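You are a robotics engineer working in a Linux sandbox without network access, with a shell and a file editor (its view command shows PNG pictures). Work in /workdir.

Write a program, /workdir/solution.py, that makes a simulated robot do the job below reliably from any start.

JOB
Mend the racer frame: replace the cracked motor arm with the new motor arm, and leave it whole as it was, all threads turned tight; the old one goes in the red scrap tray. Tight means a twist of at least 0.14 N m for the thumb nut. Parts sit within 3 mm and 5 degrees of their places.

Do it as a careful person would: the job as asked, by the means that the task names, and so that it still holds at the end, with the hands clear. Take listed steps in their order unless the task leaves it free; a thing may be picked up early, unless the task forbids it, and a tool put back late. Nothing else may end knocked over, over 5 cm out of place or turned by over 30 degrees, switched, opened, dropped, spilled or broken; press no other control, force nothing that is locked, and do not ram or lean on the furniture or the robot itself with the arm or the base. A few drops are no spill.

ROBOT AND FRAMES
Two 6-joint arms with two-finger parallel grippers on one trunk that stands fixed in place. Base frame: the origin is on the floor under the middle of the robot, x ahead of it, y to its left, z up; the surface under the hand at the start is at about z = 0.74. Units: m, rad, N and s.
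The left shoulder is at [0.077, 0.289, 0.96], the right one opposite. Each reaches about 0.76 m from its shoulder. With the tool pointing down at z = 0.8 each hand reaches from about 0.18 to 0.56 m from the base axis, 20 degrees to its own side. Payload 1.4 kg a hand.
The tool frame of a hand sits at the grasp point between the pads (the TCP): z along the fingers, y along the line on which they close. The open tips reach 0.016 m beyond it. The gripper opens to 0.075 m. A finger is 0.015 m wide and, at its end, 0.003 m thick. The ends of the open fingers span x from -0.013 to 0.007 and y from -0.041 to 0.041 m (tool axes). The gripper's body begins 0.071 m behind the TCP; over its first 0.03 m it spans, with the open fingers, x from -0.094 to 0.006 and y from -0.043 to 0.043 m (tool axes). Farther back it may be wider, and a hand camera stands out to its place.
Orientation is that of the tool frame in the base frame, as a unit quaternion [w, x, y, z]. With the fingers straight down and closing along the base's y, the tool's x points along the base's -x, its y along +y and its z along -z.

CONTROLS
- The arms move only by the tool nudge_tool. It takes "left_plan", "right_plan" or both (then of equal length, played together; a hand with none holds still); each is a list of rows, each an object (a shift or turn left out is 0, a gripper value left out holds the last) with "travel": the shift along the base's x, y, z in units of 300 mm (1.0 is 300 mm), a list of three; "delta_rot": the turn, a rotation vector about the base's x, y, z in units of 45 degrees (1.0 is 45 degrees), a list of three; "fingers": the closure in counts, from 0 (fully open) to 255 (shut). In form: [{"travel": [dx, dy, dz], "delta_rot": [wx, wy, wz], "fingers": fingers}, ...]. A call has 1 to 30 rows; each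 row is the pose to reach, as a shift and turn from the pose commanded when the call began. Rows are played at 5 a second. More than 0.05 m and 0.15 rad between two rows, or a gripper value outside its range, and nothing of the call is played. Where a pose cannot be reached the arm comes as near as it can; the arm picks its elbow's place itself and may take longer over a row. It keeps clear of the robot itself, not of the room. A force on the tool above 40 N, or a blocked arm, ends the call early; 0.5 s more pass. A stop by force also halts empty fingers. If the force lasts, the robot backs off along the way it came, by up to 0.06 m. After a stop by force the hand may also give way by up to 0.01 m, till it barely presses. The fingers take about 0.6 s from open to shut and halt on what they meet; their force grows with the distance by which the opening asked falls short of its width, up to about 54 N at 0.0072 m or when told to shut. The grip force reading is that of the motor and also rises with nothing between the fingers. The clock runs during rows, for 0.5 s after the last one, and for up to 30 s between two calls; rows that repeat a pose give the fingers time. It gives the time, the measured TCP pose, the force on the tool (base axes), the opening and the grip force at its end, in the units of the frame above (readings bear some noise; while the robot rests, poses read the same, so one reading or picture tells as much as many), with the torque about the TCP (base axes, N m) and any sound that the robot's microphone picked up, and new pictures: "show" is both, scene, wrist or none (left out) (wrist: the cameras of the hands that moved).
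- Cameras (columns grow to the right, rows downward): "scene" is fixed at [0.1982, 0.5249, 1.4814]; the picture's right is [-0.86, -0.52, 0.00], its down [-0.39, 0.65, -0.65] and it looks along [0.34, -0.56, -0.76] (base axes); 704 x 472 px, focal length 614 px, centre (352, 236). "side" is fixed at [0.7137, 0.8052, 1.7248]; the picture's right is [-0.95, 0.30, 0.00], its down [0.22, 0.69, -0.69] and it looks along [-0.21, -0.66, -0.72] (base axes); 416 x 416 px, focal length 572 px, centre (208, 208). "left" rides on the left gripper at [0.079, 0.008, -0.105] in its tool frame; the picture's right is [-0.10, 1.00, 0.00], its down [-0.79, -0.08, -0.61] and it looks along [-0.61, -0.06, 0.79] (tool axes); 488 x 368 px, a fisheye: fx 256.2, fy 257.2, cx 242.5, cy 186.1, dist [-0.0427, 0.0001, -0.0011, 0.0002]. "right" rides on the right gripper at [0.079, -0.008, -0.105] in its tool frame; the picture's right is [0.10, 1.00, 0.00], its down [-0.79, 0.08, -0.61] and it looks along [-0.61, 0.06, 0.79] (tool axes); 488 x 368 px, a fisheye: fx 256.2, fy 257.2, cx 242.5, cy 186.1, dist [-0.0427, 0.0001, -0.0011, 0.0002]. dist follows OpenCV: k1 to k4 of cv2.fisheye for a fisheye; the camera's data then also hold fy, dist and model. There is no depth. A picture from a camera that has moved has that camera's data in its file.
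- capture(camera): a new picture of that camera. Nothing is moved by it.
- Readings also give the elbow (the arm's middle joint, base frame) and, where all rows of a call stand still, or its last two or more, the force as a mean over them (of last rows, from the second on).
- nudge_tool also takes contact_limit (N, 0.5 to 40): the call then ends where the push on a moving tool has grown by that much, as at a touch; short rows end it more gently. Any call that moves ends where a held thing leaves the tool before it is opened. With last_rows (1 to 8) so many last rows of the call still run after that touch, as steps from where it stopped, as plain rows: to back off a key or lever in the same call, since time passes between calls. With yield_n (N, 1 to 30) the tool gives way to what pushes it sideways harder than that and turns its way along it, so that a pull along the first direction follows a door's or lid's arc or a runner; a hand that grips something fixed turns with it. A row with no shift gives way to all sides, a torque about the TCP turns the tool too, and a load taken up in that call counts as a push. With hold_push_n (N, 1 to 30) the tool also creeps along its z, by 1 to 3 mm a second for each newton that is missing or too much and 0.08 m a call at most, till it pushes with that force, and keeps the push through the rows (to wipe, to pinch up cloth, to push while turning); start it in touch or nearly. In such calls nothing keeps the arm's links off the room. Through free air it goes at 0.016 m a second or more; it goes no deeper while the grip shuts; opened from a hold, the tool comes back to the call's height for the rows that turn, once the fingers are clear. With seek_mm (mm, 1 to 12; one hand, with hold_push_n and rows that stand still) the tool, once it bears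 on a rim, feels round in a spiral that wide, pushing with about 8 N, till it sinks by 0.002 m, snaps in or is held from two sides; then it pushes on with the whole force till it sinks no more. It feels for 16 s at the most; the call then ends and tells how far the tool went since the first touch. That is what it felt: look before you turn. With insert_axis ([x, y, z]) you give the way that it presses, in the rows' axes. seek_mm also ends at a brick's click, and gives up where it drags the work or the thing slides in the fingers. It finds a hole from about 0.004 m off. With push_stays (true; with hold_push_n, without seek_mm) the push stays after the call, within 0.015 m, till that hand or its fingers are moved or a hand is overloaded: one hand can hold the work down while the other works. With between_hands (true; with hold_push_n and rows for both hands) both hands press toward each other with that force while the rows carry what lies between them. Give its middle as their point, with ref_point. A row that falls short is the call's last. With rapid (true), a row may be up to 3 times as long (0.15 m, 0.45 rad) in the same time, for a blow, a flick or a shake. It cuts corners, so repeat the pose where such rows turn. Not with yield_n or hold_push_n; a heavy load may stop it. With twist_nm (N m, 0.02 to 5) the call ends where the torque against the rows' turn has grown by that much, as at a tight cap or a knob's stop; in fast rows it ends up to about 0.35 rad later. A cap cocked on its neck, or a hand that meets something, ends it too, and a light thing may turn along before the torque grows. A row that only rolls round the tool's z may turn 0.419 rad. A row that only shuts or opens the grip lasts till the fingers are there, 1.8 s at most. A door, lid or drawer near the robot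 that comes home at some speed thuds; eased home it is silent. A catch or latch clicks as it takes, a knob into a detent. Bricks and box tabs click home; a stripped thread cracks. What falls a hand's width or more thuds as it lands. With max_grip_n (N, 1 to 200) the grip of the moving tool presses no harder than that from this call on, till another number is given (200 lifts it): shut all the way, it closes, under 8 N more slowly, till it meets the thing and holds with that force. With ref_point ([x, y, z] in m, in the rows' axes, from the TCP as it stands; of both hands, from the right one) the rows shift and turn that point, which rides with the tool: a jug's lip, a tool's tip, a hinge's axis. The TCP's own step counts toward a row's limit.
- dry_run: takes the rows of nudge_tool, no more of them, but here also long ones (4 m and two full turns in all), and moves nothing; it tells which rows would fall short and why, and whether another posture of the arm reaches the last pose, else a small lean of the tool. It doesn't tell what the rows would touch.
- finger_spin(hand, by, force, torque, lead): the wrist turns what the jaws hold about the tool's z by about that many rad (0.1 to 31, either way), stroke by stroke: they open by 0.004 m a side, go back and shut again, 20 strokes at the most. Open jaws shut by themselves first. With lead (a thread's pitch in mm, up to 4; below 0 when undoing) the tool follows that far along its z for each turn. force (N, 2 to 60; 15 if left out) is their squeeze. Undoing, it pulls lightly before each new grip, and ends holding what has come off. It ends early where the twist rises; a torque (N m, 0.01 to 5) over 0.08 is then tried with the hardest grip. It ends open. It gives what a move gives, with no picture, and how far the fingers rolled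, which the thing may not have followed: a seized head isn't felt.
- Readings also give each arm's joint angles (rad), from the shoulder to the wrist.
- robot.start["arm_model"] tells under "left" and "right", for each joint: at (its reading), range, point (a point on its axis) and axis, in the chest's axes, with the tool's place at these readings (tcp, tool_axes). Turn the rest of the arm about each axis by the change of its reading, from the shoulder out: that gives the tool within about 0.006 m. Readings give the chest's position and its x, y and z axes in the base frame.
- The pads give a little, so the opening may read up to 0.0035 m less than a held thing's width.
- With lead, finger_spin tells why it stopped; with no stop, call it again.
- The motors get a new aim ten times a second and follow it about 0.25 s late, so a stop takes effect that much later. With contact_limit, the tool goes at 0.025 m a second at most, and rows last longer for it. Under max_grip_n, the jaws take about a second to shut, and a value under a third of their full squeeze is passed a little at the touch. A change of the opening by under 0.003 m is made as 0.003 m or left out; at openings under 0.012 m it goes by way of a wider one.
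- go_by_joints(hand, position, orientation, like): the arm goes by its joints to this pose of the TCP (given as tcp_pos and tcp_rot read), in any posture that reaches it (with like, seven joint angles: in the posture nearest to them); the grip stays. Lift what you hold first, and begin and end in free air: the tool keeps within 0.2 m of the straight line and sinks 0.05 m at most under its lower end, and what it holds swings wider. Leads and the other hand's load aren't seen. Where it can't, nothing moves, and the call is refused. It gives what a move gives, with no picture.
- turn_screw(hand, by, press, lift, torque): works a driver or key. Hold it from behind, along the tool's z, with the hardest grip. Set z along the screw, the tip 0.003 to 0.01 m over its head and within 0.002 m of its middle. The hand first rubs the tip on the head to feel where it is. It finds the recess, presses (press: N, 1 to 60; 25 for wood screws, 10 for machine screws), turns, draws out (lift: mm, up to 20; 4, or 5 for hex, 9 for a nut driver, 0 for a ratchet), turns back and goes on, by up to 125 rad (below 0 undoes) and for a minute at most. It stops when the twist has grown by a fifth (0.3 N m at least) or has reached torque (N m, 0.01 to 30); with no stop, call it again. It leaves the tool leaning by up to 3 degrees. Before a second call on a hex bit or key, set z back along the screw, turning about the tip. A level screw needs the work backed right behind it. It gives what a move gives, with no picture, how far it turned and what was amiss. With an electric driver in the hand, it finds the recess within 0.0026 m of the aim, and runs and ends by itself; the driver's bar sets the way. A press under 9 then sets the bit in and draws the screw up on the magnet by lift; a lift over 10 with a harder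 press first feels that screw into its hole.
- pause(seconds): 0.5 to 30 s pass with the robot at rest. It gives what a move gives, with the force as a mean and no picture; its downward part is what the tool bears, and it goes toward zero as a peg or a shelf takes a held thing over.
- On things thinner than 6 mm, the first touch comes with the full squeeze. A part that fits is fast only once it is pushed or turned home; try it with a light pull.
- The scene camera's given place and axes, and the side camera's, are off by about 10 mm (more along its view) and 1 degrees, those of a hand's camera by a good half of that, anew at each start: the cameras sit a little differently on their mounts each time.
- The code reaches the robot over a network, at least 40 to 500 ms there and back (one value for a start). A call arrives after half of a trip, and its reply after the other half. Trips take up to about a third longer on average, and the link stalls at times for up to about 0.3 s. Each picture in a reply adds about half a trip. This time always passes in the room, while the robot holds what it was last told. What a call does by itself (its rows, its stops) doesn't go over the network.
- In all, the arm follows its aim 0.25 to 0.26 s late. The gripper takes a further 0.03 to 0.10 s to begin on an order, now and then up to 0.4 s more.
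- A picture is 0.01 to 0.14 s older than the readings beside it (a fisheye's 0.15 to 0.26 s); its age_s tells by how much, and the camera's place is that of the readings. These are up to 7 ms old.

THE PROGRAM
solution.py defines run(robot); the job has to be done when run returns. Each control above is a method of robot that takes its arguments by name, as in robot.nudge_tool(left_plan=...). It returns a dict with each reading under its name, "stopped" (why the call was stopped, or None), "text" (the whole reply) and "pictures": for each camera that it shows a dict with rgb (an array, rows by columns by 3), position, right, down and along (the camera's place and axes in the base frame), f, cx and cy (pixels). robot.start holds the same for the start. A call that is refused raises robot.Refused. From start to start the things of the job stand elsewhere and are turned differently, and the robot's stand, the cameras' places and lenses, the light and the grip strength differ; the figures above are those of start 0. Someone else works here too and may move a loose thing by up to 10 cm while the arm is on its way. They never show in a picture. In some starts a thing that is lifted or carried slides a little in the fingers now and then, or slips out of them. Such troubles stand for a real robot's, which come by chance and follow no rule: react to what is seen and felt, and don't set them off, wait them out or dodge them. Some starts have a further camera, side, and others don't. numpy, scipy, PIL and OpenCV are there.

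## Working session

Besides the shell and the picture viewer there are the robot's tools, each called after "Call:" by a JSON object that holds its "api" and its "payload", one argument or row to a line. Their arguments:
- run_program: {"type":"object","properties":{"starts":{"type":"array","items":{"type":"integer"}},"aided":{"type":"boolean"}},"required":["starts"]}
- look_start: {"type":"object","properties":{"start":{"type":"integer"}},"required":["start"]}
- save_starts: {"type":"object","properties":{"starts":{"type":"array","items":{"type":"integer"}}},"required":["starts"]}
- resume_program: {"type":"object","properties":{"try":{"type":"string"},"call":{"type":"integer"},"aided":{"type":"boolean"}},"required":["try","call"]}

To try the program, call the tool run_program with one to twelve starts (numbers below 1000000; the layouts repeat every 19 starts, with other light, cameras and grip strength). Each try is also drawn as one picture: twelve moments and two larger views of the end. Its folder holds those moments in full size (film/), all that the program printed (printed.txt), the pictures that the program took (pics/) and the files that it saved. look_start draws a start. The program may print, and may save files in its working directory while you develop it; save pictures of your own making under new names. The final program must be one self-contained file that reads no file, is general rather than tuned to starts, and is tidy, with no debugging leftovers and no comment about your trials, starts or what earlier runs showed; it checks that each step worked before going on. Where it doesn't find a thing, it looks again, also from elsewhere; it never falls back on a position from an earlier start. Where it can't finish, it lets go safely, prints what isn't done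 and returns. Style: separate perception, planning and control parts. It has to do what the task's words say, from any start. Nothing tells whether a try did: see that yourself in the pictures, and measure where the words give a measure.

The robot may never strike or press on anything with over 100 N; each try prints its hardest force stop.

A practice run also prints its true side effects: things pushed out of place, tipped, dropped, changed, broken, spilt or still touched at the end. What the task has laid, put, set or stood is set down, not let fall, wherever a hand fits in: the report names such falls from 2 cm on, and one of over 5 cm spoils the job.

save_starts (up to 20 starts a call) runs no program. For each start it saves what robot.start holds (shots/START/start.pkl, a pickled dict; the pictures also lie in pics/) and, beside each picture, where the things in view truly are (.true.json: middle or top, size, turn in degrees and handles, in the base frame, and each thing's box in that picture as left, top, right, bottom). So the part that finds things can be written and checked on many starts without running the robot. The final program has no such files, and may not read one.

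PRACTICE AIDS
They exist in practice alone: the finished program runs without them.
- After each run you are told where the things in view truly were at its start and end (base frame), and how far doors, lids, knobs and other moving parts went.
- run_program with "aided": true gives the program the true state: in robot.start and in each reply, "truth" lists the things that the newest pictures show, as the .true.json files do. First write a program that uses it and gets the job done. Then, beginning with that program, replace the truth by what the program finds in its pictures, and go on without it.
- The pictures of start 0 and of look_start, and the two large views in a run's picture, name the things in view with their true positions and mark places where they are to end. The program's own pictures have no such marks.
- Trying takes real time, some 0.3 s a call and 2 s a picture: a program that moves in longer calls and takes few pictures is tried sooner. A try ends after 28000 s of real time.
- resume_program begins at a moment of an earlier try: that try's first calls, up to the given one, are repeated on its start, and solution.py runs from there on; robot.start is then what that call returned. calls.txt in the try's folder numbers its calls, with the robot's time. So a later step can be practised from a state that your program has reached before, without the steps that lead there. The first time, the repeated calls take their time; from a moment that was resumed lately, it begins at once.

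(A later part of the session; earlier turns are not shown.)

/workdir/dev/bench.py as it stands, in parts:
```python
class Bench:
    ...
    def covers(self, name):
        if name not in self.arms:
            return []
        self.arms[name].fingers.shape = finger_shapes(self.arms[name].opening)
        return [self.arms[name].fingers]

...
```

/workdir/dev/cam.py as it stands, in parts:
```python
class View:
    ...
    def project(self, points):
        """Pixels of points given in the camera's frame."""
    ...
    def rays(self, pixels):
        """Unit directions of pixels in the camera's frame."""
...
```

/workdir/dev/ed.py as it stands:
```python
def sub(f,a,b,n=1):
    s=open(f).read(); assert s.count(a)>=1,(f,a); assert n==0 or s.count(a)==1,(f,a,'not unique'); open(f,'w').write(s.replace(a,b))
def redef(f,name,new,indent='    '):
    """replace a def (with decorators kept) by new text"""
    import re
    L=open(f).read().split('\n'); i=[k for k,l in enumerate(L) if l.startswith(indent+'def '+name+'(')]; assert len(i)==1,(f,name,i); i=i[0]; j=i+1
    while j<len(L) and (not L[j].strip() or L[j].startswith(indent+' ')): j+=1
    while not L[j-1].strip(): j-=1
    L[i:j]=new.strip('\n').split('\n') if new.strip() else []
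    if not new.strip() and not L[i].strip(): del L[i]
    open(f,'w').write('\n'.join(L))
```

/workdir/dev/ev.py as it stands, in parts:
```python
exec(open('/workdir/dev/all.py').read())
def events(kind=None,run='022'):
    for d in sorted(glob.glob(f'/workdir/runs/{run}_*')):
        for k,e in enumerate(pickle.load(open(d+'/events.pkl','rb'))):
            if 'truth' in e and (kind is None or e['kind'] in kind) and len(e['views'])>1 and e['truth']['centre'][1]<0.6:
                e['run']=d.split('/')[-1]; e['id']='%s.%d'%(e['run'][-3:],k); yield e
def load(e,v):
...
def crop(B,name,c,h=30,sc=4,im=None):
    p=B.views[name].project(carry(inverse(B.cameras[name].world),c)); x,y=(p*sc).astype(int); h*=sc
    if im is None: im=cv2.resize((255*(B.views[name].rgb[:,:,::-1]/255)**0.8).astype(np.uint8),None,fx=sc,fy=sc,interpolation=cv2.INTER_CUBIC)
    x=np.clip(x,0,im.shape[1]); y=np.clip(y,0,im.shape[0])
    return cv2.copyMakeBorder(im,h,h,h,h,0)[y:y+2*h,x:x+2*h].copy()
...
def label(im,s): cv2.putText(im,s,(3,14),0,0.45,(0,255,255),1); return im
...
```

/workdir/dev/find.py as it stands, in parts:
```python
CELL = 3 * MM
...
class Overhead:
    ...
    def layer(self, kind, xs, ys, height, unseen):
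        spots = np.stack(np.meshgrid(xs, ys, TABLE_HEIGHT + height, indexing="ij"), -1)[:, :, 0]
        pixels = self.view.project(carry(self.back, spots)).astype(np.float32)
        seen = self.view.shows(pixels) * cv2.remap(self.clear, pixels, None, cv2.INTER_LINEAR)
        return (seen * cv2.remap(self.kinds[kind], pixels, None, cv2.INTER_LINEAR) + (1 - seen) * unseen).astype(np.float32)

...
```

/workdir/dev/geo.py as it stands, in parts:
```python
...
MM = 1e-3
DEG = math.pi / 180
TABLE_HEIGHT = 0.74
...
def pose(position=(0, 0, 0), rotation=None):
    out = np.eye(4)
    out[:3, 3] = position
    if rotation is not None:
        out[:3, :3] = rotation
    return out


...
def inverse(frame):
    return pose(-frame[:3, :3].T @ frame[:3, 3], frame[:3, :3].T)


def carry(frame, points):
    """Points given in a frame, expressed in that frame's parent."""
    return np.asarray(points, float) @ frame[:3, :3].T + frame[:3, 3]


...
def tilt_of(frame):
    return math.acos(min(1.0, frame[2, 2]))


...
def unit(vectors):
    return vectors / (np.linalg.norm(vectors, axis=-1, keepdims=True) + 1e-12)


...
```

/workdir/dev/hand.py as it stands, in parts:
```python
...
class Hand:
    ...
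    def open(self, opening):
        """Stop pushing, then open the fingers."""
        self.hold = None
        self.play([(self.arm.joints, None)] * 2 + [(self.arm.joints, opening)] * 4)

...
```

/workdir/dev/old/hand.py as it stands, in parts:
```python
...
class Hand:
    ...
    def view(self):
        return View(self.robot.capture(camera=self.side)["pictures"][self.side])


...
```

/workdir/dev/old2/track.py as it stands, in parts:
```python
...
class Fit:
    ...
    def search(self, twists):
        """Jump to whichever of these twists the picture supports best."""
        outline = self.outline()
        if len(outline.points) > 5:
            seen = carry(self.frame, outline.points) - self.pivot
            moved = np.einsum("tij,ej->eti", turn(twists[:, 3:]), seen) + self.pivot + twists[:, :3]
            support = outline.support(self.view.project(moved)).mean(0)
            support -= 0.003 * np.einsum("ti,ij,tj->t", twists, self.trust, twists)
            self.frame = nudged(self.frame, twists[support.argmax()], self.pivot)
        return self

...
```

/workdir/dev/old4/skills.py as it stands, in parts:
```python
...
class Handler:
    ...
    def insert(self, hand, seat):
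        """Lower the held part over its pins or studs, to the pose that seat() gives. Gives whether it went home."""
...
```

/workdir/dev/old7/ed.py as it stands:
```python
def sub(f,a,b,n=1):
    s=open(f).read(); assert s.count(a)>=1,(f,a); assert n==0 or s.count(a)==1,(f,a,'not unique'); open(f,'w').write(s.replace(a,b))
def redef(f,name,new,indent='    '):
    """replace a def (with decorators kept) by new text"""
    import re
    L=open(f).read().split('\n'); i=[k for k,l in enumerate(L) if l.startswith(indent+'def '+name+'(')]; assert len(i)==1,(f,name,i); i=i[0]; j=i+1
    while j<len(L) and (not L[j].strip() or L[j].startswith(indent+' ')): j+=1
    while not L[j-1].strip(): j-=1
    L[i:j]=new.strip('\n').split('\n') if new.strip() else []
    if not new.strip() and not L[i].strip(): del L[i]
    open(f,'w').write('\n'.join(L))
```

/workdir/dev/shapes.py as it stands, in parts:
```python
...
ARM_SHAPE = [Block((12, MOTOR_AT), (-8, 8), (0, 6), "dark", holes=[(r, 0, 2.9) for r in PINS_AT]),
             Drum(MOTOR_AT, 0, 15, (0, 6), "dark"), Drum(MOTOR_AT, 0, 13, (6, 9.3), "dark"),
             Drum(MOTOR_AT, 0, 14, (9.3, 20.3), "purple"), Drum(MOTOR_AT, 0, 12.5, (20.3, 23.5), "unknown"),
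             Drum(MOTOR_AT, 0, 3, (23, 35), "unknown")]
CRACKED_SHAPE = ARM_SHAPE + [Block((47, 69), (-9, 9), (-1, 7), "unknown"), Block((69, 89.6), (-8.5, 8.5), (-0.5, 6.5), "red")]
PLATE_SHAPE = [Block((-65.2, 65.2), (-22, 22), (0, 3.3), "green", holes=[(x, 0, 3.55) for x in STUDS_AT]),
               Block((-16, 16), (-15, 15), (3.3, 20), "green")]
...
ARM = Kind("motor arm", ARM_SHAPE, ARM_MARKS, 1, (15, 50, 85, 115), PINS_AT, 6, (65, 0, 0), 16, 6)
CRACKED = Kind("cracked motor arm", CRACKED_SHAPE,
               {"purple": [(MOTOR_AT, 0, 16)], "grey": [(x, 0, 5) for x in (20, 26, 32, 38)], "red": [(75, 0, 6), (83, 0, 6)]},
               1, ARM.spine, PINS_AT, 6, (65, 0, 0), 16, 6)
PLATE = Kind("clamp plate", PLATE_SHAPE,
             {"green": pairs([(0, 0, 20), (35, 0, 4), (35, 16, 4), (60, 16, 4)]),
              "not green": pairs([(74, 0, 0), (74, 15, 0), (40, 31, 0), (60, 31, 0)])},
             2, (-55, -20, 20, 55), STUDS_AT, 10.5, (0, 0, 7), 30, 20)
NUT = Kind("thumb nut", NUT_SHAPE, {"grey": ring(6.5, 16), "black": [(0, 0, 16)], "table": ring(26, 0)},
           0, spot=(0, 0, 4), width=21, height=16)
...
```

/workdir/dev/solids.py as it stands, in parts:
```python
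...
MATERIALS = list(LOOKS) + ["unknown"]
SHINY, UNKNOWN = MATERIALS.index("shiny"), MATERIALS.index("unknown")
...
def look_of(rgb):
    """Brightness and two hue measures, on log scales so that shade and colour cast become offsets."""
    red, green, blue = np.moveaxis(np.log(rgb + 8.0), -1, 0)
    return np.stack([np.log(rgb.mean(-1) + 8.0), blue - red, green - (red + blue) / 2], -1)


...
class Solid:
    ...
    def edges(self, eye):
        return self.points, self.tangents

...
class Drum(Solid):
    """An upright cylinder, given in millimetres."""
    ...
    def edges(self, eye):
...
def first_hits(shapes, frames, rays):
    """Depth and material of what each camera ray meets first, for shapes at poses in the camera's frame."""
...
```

View /workdir/v/s.png

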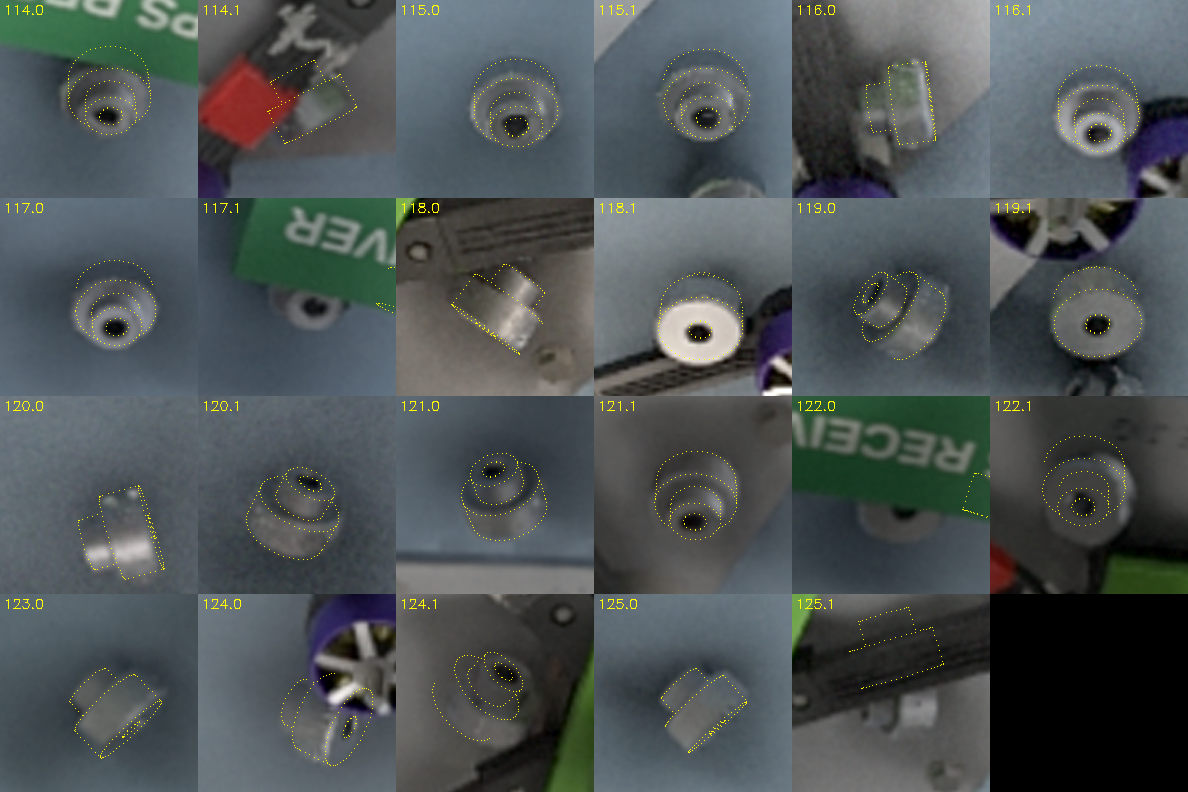

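```bash
cd /workdir/dev; cat > st.py <<'E'
from types import SimpleNamespace
def disc(size): return cv2.getStructuringElement(cv2.MORPH_ELLIPSE,(size,size))
LYING=[Drum(0,0,6.4,(0,6.5),'shiny'),Drum(0,0,10.6,(6.5,16),'shiny'),Drum(0,0,2.9,(16,16.1),'black'),Drum(0,0,2.9,(-0.1,0),'black')]
for k,colour,core,rolls,pitches,reach,skin in ((NUT,'edgy',(0,0,9),(0,54,90,180),(0,),10,LYING),(ARM,'purple',(112,0,15),(0,-90,90,-140,140),(0,-18,18),100,ARM_SHAPE),(CRACKED,'purple',(112,0,15),(0,-90,90,-140,140),(0,-18,18),100,CRACKED_SHAPE),(PLATE,'green',(0,0,5),(0,-20,20),(0,-15,15),65,PLATE_SHAPE)):
    k.colour,k.core,k.rolls,k.pitches,k.reach,k.skin=colour,np.array(core)*MM,rolls,pitches,reach*MM,skin
class Glimpse(Overhead):
    def __init__(self, view, camera, table, things, covers, kind):
        super().__init__(view, camera, table, covers)
        others=things+covers
        size=view.rgb.shape[1::-1]
        coarse=np.stack(np.meshgrid(*(np.arange(1,s,2) for s in size)),-1)
        mat=first_hits([c.shape for c in others],[self.back@c.world for c in others],view.rays(coarse.reshape(-1,2)))[1].reshape(coarse.shape[:2]).astype(np.uint8)
        mat=cv2.resize(mat,size,interpolation=cv2.INTER_NEAREST)
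        look=look_of(view.rgb).astype(np.float32)
        plain=(cv2.dilate(mat,disc(7))==cv2.erode(mat,disc(7)))&~np.isin(mat,[UNKNOWN,SHINY])
        if kind is not PLATE: plain&=cv2.morphologyEx(((cv2.blur(look[...,2],(3,3))>0.3)&(mat!=MATERIALS.index('green'))).astype(np.uint8),cv2.MORPH_OPEN,disc(5))@np.eye(size[0])*0+cv2.dilate(cv2.morphologyEx(((cv2.blur(look[...,2],(3,3))>0.3)&(mat!=MATERIALS.index('green'))).astype(np.uint8),cv2.MORPH_OPEN,disc(5)),disc(11))==0
        look*=np.float32([1,0.5,0.5])
        fine=cv2.GaussianBlur(look,(0,0),1)-0.7*cv2.GaussianBlur(look,(0,0),3)
        g=cv2.Sobel(fine,-1,1,0)+1j*cv2.Sobel(fine,-1,0,1)
        Z=(g**2).sum(-1); E=(np.abs(g)**2).sum(-1)
        base=np.median(E[plain])
        Z=Z/(E+4*base+0.001)*plain
        self.grain={b:cv2.GaussianBlur(np.dstack([Z.real,Z.imag]).astype(np.float32),(0,0),b) for b in (1,2,4)}
        k=self.kinds; blur=lambda a: cv2.GaussianBlur(a.astype(np.float32),(0,0),5)
        k['edgy']=np.maximum(blur(np.abs(Z))-np.abs(blur(Z.real)+1j*blur(Z.imag)),0)*2
        k['purple']=blur(k['purple']*(1-cv2.dilate((mat==MATERIALS.index('purple')).astype(np.float32),disc(13))))
        k['green']=cv2.blur(k['green'],(41,41))
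    def likeness(self,shape,frame,changes,blur):
        """changes: T x 4 x 4 in the room"""
        near=self.back@frame; eye=inverse(near)[:3,3]
        points,tangents=map(np.vstack,zip(*(s.edges(eye) for s in shape)))
        points,tangents=points[::blur],tangents[::blur]
        seen=carry(near,points); keep=first_hits([shape],[near],unit(seen))[0]>np.linalg.norm(seen,axis=1)-0.7*MM
        seen=seen[keep]; along=(self.view.project(seen+1e-4*tangents[keep]@near[:3,:3].T)-self.view.project(seen))@(1,1j)
        w=np.abs(along); n=-along**2/w/w.max()
        trials=(self.back@changes).astype(np.float32)
        pixels=self.view.project(np.einsum('tij,ej->eti',trials[:,:3,:3],points[keep].astype(np.float32))+trials[:,:3,3])
        return np.einsum('etc,ec->t',cv2.remap(self.grain[blur],pixels.astype(np.float32),None,cv2.INTER_LINEAR),np.column_stack([n.real,n.imag]))/np.sqrt(np.abs(n).sum()*100/blur)
def glimpse(B,name,kind): return Glimpse(B.views[name],B.cameras[name].world,B.tables[name],B.things,B.covers(name),kind)
def spots(G,kind,middle,half,count):
    xs,ys=(np.arange(m-half,m+half,CELL) for m in middle[:2]); zs=np.arange(9,64,4)*MM
    S=np.stack([np.mean([np.sqrt(g.layer(kind.colour,xs,ys,z,0.05)) for g in G],0)*(1-2*z) for z in zs],-1)
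    P=np.stack(np.meshgrid(xs,ys,zs+TABLE_HEIGHT,indexing='ij'),-1)
    top=S.max()
    for _ in range(count):
        k=np.unravel_index(S.argmax(),S.shape)
        if S[k]<max(0.3,0.7*top): return
        yield P[k]; S[np.linalg.norm((P-P[k])*(1,1,0.6),axis=-1)<max(0.018,kind.reach/3)]=0
def postures(kind):
    for roll,pitch in itertools.product(kind.rolls,kind.pitches):
        step=30 if kind is NUT else 12
        for yaw in np.arange(0,360/max(1,kind.symmetry),step) if kind.symmetry or roll%180 else [0]:
            yield pose(rotation=Rotation.from_euler('xyz',(roll,pitch,yaw),degrees=True).as_matrix())@pose(-kind.core)
def best_of(G,kind,frame,trials,blur):
    S=np.mean([g.likeness(kind.skin,frame,trials,blur) for g in G],0); k=S.argmax(); return S[k],trials[k]
RNG=np.random.default_rng(0)
def polish(G,kind,frame,blurs):
    mid=np.mean([s.middle for s in kind.skin],0)
    for blur in blurs:
        size=RNG.normal(size=(200,6))*RNG.choice([0.3,0.6,1.2],(200,1))*blur*MM*(RNG.random((200,6))<0.6); size[0]=0
        M=np.tile(np.eye(4),(200,1,1)); M[:,:3,3]=size[:,:3]; arm=np.array([12*MM,max(kind.reach/2,10*MM),max(kind.reach/2,10*MM)])
        M[:,:3,:3]=Rotation.from_rotvec(size[:,3:]/arm).as_matrix()
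        s,frame=best_of(G,kind,frame,frame@pose(mid)@M@pose(-mid),blur)
    return s,frame
def find(G,kind,middle,half,count=None,keep=12):
    blur=2 if kind is NUT else 4; out=[]
    r=np.arange(-3,4)*3*MM if kind is NUT else np.arange(-1,2)*(6*MM if kind is not PLATE else 10*MM)
    grid=np.array([pose(p) for p in itertools.product(r,r,r)])
    for spot in spots(G,kind,middle,half,count or (10 if kind is NUT else 3)):
        for f in postures(kind):
            f=pose(spot)@f; out.append(best_of(G,kind,f,grid@f,blur))
    out.sort(key=lambda o:-o[0])
    out=[polish(G,kind,f,(blur,)*4+(2,)*3+(1,)*2) for s,f in out[:keep]]
    out.sort(key=lambda o:-o[0])
    out[:3]=[polish(G,kind,f,(2,)*2+(1,)*6) for s,f in out[:3]]
    return sorted(out,key=lambda o:-o[0])
def overlay(g,shape,frame,sc):
    im=cv2.resize((255*(g.view.rgb[:,:,::-1]/255)**0.7).astype(np.uint8),None,fx=sc,fy=sc,interpolation=cv2.INTER_CUBIC)
    frame=g.back@frame; points=np.vstack([s.edges(inverse(frame)[:3,3])[0] for s in shape]); seen=carry(frame,points)
    keep=first_hits([shape],[frame],unit(seen))[0]>np.linalg.norm(seen,axis=1)-0.7*MM
    for p in g.view.project(seen[keep]):
        x,y=np.round((p+.5)*sc-.5).astype(int); im[max(y,0):y+1,max(x,0):x+1]=(0,255,255)
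    return im
E
cat > t66.py <<'E'
exec(open('/workdir/dev/ev.py').read().split("if __name__")[0]); exec(open('/workdir/dev/st.py').read())
CENTRES={'motor arm':(69.5,0,17.5),'cracked motor arm':(69.5,0,17.5),'clamp plate':(0,0,10),'thumb nut':(0,0,8)}
ims=[]; rng=np.random.default_rng(0); kinds={'n':['thumb nut'],'a':['motor arm','cracked motor arm'],'p':['clamp plate']}[sys.argv[1]]
for e in events(kinds):
    if sys.argv[2:] and e['id'] not in sys.argv[2:]: continue
    G=[]
    for v in range(0,len(e['views'])):
        rep,B,name,part,t,c=load(e,v); G.append(glimpse(B,name,part.kind))
    t0=time.time(); out=find(G,part.kind,c+rng.uniform(-0.03,0.03,3),0.09)
    if not out: print(e['id'],'nothing'); continue
    s,f=out[0]; ctr=lambda f: carry(f,np.array(CENTRES[e['kind']])*MM); a=ctr(f)
    other=([o[0] for o in out if o[1][:3,2]@f[:3,2]<0.8 or np.linalg.norm(ctr(o[1])-a)>0.012]+[0])[0]
    ok=np.linalg.norm(a-c)<0.01 and abs(tilt_of(f)/DEG-t.get('tilt',0))<20
    print(e['id'],'   ' if ok else 'XXX','%.2f'%s,'next %.2f'%other,'tilt %d/%d'%(tilt_of(f)/DEG,t.get('tilt',0)),(a-c)/MM,'z%.0f'%(c[2]/MM-740),'%.1fs'%(time.time()-t0),flush=True)
    g=G[-1]; sc,h=(3,33) if part.kind is NUT else (1,100); ims.append(label(crop(B,name,c,h,sc,overlay(g,part.kind.skin,f,sc)),e['id']))
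grid(ims,6,'/workdir/v/s%s.png'%sys.argv[1])
E
sed -i 's/def tilt_of(frame):\n    return math.acos(min(1.0, frame\[2, 2\]))//' geo.py; python3 - <<'E'
import sys; sys.path.insert(0,'/workdir/dev')
from ed import *
sub('geo.py','math.acos(min(1.0, frame[2, 2]))','math.acos(np.clip(frame[2, 2], -1, 1))')
E
export OMP_NUM_THREADS=1 OPENBLAS_NUM_THREADS=1; python3 t66.py a > /tmp/a.txt & python3 t66.py n; python3 t66.py p; wait; cat /tmp/a.txt
```

```text
114.0     0.57 next 0.47 tilt 168/180 [ 1.8 -0.4 -2.9] z8 2.0s
114.1 XXX 0.48 next 0.40 tilt 58/59 [52.1 67.3 23.8] z16 4.9s
115.0     0.63 next 0.52 tilt 176/180 [-1.   5.2 -0.1] z8 4.2s
115.1     0.68 next 0.60 tilt 177/180 [-0.2  2.4 -1.1] z8 4.1s
116.0 XXX 0.44 next 0.38 tilt 77/90 [-48.4 -75.8  31.2] z17 5.0s
116.1     0.55 next 0.45 tilt 173/180 [ 2.1  5.5 -2.1] z8 2.4s
117.0     0.72 next 0.59 tilt 176/180 [0.9 4.7 0.3] z8 2.4s
117.1     0.39 next 0.31 tilt 171/180 [-2.   2.2 -0.4] z8 2.5s
118.0 XXX 0.43 next 0.37 tilt 155/54 [  5.7 -53.9  31.7] z16 4.9s
118.1     0.51 next 0.49 tilt 9/0 [ 2.   3.2 -0.7] z8 2.9s
119.0 XXX 0.45 next 0.39 tilt 140/90 [ 28.7 -52.4  -9.5] z11 4.7s
119.1     0.69 next 0.64 tilt 4/0 [ 1.6  2.7 -1.1] z8 4.5s
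120.0 XXX 0.26 next 0.26 tilt 25/90 [ 90.7 -21.5 -13.2] z11 4.6s
120.1     0.49 next 0.42 tilt 89/90 [2.2 2.2 0.6] z11 4.2s
121.0     0.49 next 0.40 tilt 94/90 [-2.   0.5 -0.1] z11 4.0s
121.1 XXX 0.45 next 0.38 tilt 62/180 [-35.5 -79.   25.1] z14 5.0s
122.0 XXX 0.38 next 0.37 tilt 38/0 [ 4.  -2.4 -3.8] z8 4.2s
122.1     0.52 next 0.51 tilt 26/29 [-1.2  0.7 -0.6] z16 4.4s
123.0     0.48 next 0.45 tilt 59/54 [ 0.7  3.6 -0.9] z10 3.9s
124.0 XXX 0.24 next 0.19 tilt 127/59 [ 11.4  13.  -11.5] z10 3.6s
124.1 XXX 0.47 next 0.47 tilt 98/90 [-6.8 37.7 30. ] z17 5.0s
125.0 XXX 0.47 next 0.44 tilt 151/54 [-57.3 -55.2  -9.9] z10 5.0s
125.1 XXX 0.36 next 0.35 tilt 155/103 [ 39.4  33.3 -22.6] z18 5.1s
114.2     1.19 next 0.00 tilt 2/0 [-2.6 -2.7  0.2] z10 4.4s
115.2     1.13 next 0.60 tilt 11/11 [-1.2  2.5  0.4] z23 4.2s
116.2     1.17 next 0.00 tilt 1/0 [ 0.7  3.4 -0.3] z10 4.1s
117.2     1.29 next 0.00 tilt 0/0 [0.5 5.3 1.6] z10 3.9s
118.2     1.13 next 0.00 tilt 1/0 [0.1 2.5 0.8] z10 4.1s
119.2     0.68 next 0.52 tilt 13/15 [ 3.1 -1.3 -3. ] z27 2.9s
120.2     0.97 next 0.00 tilt 10/11 [ 1.  -0.7 -1.1] z37 4.4s
121.2     1.22 next 0.00 tilt 0/0 [-2.1  5.9  3.8] z10 4.3s
122.2     1.07 next 0.85 tilt 15/16 [-0.7  1.  -0.3] z27 4.2s
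123.2     1.25 next 0.00 tilt 1/0 [0.5 3.2 0.6] z10 3.7s
124.2     1.05 next 0.78 tilt 15/16 [ 0.7  0.6 -1.3] z28 3.8s
125.2     1.15 next 0.59 tilt 0/0 [ 1.4  1.9 -0.8] z10 3.8s
114.3 XXX 0.56 next 0.45 tilt 18/66 [-9.2  8.6 10. ] z22 4.2s
114.4     0.59 next 0.32 tilt 3/0 [-3.1  1.4  2.9] z47 7.7s
115.3     0.62 next 0.40 tilt 134/137 [ 1.  -1.  -0.2] z23 5.0s
115.4     0.47 next 0.35 tilt 90/92 [-0.2 -2.3 -5.7] z24 4.8s
116.3     1.08 next 0.64 tilt 0/0 [-2.7 -1.9  1. ] z17 4.7s
116.4     0.79 next 0.45 tilt 92/93 [-0.8 -0.1 -0.1] z14 4.8s
117.3     0.90 next 0.75 tilt 22/23 [-1.1 -0.1  0.7] z44 6.2s
117.4     1.15 next 1.08 tilt 21/17 [-2.9 -2.3 -0.6] z38 3.9s
118.3 XXX 0.45 next 0.44 tilt 21/93 [-4.5 -6.6 -5.2] z14 5.1s
118.4     1.03 next 0.65 tilt 0/0 [-2.1 -2.1  1.7] z17 4.4s
119.3 XXX 0.95 next 0.95 tilt 28/0 [-14.    7.7  14.2] z17 4.0s
119.4     0.90 next 0.73 tilt 2/0 [-1.2  4.3  1.9] z17 6.2s
120.3     0.90 next 0.69 tilt 6/6 [2.6 0.8 0.3] z29 4.9s
120.4     0.69 next 0.65 tilt 89/90 [ 0.2  0.4 -0.7] z31 6.3s
121.3 nothing
121.4 XXX 0.68 next 0.67 tilt 171/6 [ -2.   -0.1 -28.9] z44 7.5s
122.3 XXX 0.60 next 0.52 tilt 62/16 [ 32.7   6.3 -28.5] z50 6.4s
123.3     1.10 next 0.87 tilt 1/0 [-1.7 -2.3  1.2] z17 6.3s
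123.4     0.97 next 0.92 tilt 1/0 [ 0.5 -0.7  3.3] z17 4.1s
124.3 XXX 0.63 next 0.52 tilt 4/0 [  7.3   3.5 -13.3] z17 4.9s
124.4     1.15 next 0.98 tilt 4/0 [1.  3.4 3.4] z17 7.7s
125.3     1.13 next 0.76 tilt 92/93 [-0.9  0.2  0.6] z11 6.1s
```

```bash
cd /workdir/dev; wc -l geo.py cam.py kin.py solids.py shapes.py belief.py fit.py find.py arm.py bench.py plan.py hand.py skills.py job.py st.py; cat mk.sh; cat geo.py cam.py kin.py
```

```text
   111 geo.py
    47 cam.py
    74 kin.py
   180 solids.py
    99 shapes.py
   133 belief.py
   104 fit.py
    66 find.py
    63 arm.py
   214 bench.py
   162 plan.py
   133 hand.py
   247 skills.py
   270 job.py
    83 st.py
  1986 total
#!/bin/bash
cd /workdir/dev; cat geo.py cam.py kin.py solids.py shapes.py belief.py fit.py find.py arm.py bench.py plan.py hand.py skills.py job.py "$@" > ../solution.py; python3 -m py_compile ../solution.py
import copy
import itertools
import math
from dataclasses import dataclass
from functools import partial

import cv2
import numpy as np
from scipy.spatial import ConvexHull
from scipy.spatial.transform import Rotation

MM = 1e-3
DEG = math.pi / 180
TABLE_HEIGHT = 0.74


def turn(vector):
    """Rotation matrix of a rotation vector."""
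    return cv2.Rodrigues(np.array(vector, float))[0]


def turn_of(matrix):
    """Rotation vector of a rotation matrix."""
    return Rotation.from_matrix(matrix).as_rotvec()


def pose(position=(0, 0, 0), rotation=None):
    out = np.eye(4)
    out[:3, 3] = position
    if rotation is not None:
        out[:3, :3] = rotation
    return out


def flat_pose(x, y, z, yaw=0.0):
    return pose((x, y, z), turn((0, 0, yaw)))


def inverse(frame):
    return pose(-frame[:3, :3].T @ frame[:3, 3], frame[:3, :3].T)


def carry(frame, points):
    """Points given in a frame, expressed in that frame's parent."""
    return np.asarray(points, float) @ frame[:3, :3].T + frame[:3, 3]


def raised(frame, height):
    return pose((0, 0, height)) @ frame


def yaw_of(frame):
    return math.atan2(frame[1, 0], frame[0, 0])


def tilt_of(frame):
    return math.acos(np.clip(frame[2, 2], -1, 1))


def levelled(frame, height):
    return flat_pose(frame[0, 3], frame[1, 3], height, yaw_of(frame))


def wrap(angle):
    return (angle + math.pi) % (2 * math.pi) - math.pi


def unit(vectors):
    return vectors / (np.linalg.norm(vectors, axis=-1, keepdims=True) + 1e-12)


def ramp(values, zero, one):
    return np.clip((values - zero) / (one - zero), 0, 1)


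def nudged(frame, twist, pivot):
    """A frame shifted by twist[:3] and turned by twist[3:] about a pivot, all in its parent's axes."""
    rotation = turn(twist[3:])
    return pose(pivot + twist[:3] - rotation @ pivot, rotation) @ frame


def twist_between(old, new, pivot):
    """The twist for which nudged(old, twist, pivot) equals new."""
    change = new @ inverse(old)
    return np.r_[carry(change, pivot) - pivot, turn_of(change[:3, :3])]


def offsets(frame, goal, points):
    """How far some points of a frame lie from their goals: sideways at the worst, and upward on average."""
    gaps = carry(frame, points) - carry(goal, points)
    return np.linalg.norm(gaps[:, :2], axis=1).max(), gaps[:, 2].mean()


def adjoint(frame):
    """Matrix that expresses a twist about a frame's origin, in its axes, as one of its parent."""
    x, y, z = frame[:3, 3]
    out = np.zeros((6, 6))
    out[:3, :3] = out[3:, 3:] = frame[:3, :3]
    out[:3, 3:] = np.array([[0, -z, y], [z, 0, -x], [-y, x, 0]]) @ frame[:3, :3]
    return out


def spread(shift, angle):
    """Covariance of a twist from its standard deviations in millimetres and degrees."""
    return np.diag(np.r_[np.broadcast_to(shift, 3) * MM, np.broadcast_to(angle, 3) * DEG] ** 2)


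def flat_spread(shift, angle):
    return spread((shift, shift, 0), (0, 0, angle))


class View:
    """One picture with its lens and the camera pose that the robot reports for it."""

    def __init__(self, picture):
        self.rgb = np.asarray(picture["rgb"], np.float32)
        self.focal = np.array([picture["f"], picture.get("fy", picture["f"])], float)
        self.fisheye = picture.get("model") == "fisheye"
        self.centre = np.array([picture["cx"], picture["cy"]], float) - (0.0 if self.fisheye else 0.5)
        self.dist = np.asarray(picture["dist"], float) if self.fisheye else np.zeros(4)
        axes = np.column_stack([picture["right"], picture["down"], picture["along"]])
        self.reported = pose(picture["position"], Rotation.from_matrix(axes).as_matrix())

    def _bent(self, angle):
        square = angle * angle
        k = self.dist
        return angle * (1 + square * (k[0] + square * (k[1] + square * (k[2] + square * k[3]))))

    def project(self, points):
        """Pixels of points given in the camera's frame."""
        off_axis = np.hypot(points[..., 0], points[..., 1]) + 1e-12
        if self.fisheye:
            radius = self._bent(np.arctan2(off_axis, points[..., 2]))
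        else:
            radius = off_axis / np.maximum(points[..., 2], 1e-6)
        return points[..., :2] * (radius / off_axis)[..., None] * self.focal + self.centre

    def rays(self, pixels):
        """Unit directions of pixels in the camera's frame."""
        plane = (np.asarray(pixels, float) - self.centre) / self.focal
        radius = np.linalg.norm(plane, axis=-1) + 1e-12
        angle = radius.copy() if self.fisheye else np.arctan(radius)
        for _ in range(6 if self.fisheye else 0):
            angle = np.minimum(angle + radius - self._bent(angle), 1.6)
        return np.concatenate([plane * (np.sin(angle) / radius)[..., None], np.cos(angle)[..., None]], -1)

    def shows(self, pixels, margin=4):
        height, width = self.rgb.shape[:2]
        inside = (pixels >= margin).all(-1) & (pixels[..., 0] < width - margin) & (pixels[..., 1] < height - margin)
        if self.fisheye:
            inside &= np.linalg.norm((pixels - self.centre) / self.focal, axis=-1) < 0.96
        return inside

    def sample(self, pixels):
        """Colours at pixels of the shape (rows, columns, 2)."""
        return cv2.remap(self.rgb, pixels.astype(np.float32), None, cv2.INTER_LINEAR, borderMode=cv2.BORDER_REPLICATE)


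MOVING_JOINTS = [0, 1, 3, 4, 5, 6]
ELBOW, LEAST_ELBOW_BEND = 2, 0.66


class Chain:
    """Forward and inverse kinematics of one arm, as its motors read it."""

    def __init__(self, model, chest):
        self.zero = np.array(model["at"])[MOVING_JOINTS]
        self.limits = np.array(model["range"])[MOVING_JOINTS]
        self.limits[ELBOW, 0] = LEAST_ELBOW_BEND
        self.points = carry(chest, np.array(model["point"])[MOVING_JOINTS])
        self.axes = unit(np.array(model["axis"])[MOVING_JOINTS] @ chest[:3, :3].T)
        tool_axes = Rotation.from_matrix(np.array(model["tool_axes"]).T).as_matrix()
        self.tool = chest @ pose(model["tcp"], tool_axes)

    def shifted(self, errors):
        """The same arm with its joints lying off their readings by these errors."""
        other = copy.copy(self)
        other.zero = self.zero - errors
        return other

    def forward(self, joints):
        """The tool's pose, and its twist about the TCP for a unit turn of each joint."""
        rotations = map(turn, self.axes * (joints - self.zero)[:, None])
        frame, axes, points = np.eye(4), np.empty((6, 3)), np.empty((6, 3))
        for i, rotation in enumerate(rotations):
            axes[i], points[i] = frame[:3, :3] @ self.axes[i], carry(frame, self.points[i])
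            frame = frame @ pose(self.points[i] - rotation @ self.points[i], rotation)
        tool = frame @ self.tool
        return tool, np.hstack([np.cross(axes, tool[:3, 3] - points), axes]).T

    def tool_at(self, joints):
        return self.forward(joints)[0]

    def reconcile(self, joints, tool):
        """The joint angles that agree best with the joints' readings and the tool's, both of which are rounded."""
        modelled, jacobian = self.forward(joints)
        gain = jacobian.T @ np.linalg.inv(jacobian @ jacobian.T + spread(0.25, 0.08) / 0.001 ** 2)
        return joints + gain @ twist_between(modelled, tool, modelled[:3, 3])

    def margin(self, joints):
        return min((joints - self.limits[:, 0]).min(), (self.limits[:, 1] - joints).min())

    def within(self, joints):
        return np.clip(joints, self.limits[:, 0] + 0.01, self.limits[:, 1] - 0.01)

    def guess(self, goal):
        """Rough joint angles for a pose: the first and the last joint turned as its bearing and heading ask."""
        bearings = [math.atan2(*(frame[:2, 3] - self.points[0, :2])[::-1]) for frame in (self.tool, goal)]
        swing = wrap(bearings[1] - bearings[0])
        joints = self.zero.copy()
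        joints[0] += swing * np.sign(self.axes[0, 2])
        joints[5] = wrap(joints[5] + (yaw_of(goal) - yaw_of(self.tool) - swing) * np.sign(self.axes[5, 2]))
        return self.within(joints)

    def solve(self, goal, seed):
        """Joint angles for a tool pose, near a seed, and whether they reach it; if not, the position comes first."""
        joints = np.array(seed, float)
        weights = np.array([1, 1, 1, 0.05, 0.05, 0.05])
        low, high = self.limits.T + [[0.02], [-0.02]]
        for _ in range(40):
            tool, jacobian = self.forward(joints)
            error = twist_between(tool, goal, tool[:3, 3]) * weights
            jacobian = jacobian * weights[:, None]
            for _ in range(2):
                step = np.linalg.solve(jacobian.T @ jacobian + 1e-6 * np.eye(6), jacobian.T @ error)
                jacobian = jacobian * ~(((joints <= low) & (step < 0)) | ((joints >= high) & (step > 0)))
            joints = np.clip(joints + step / max(1.0, np.abs(step).max() / 0.3), low, high)
            if np.abs(step).max() < 1e-4:
                break
        return joints, bool(np.linalg.norm(error) < 1e-4)
```

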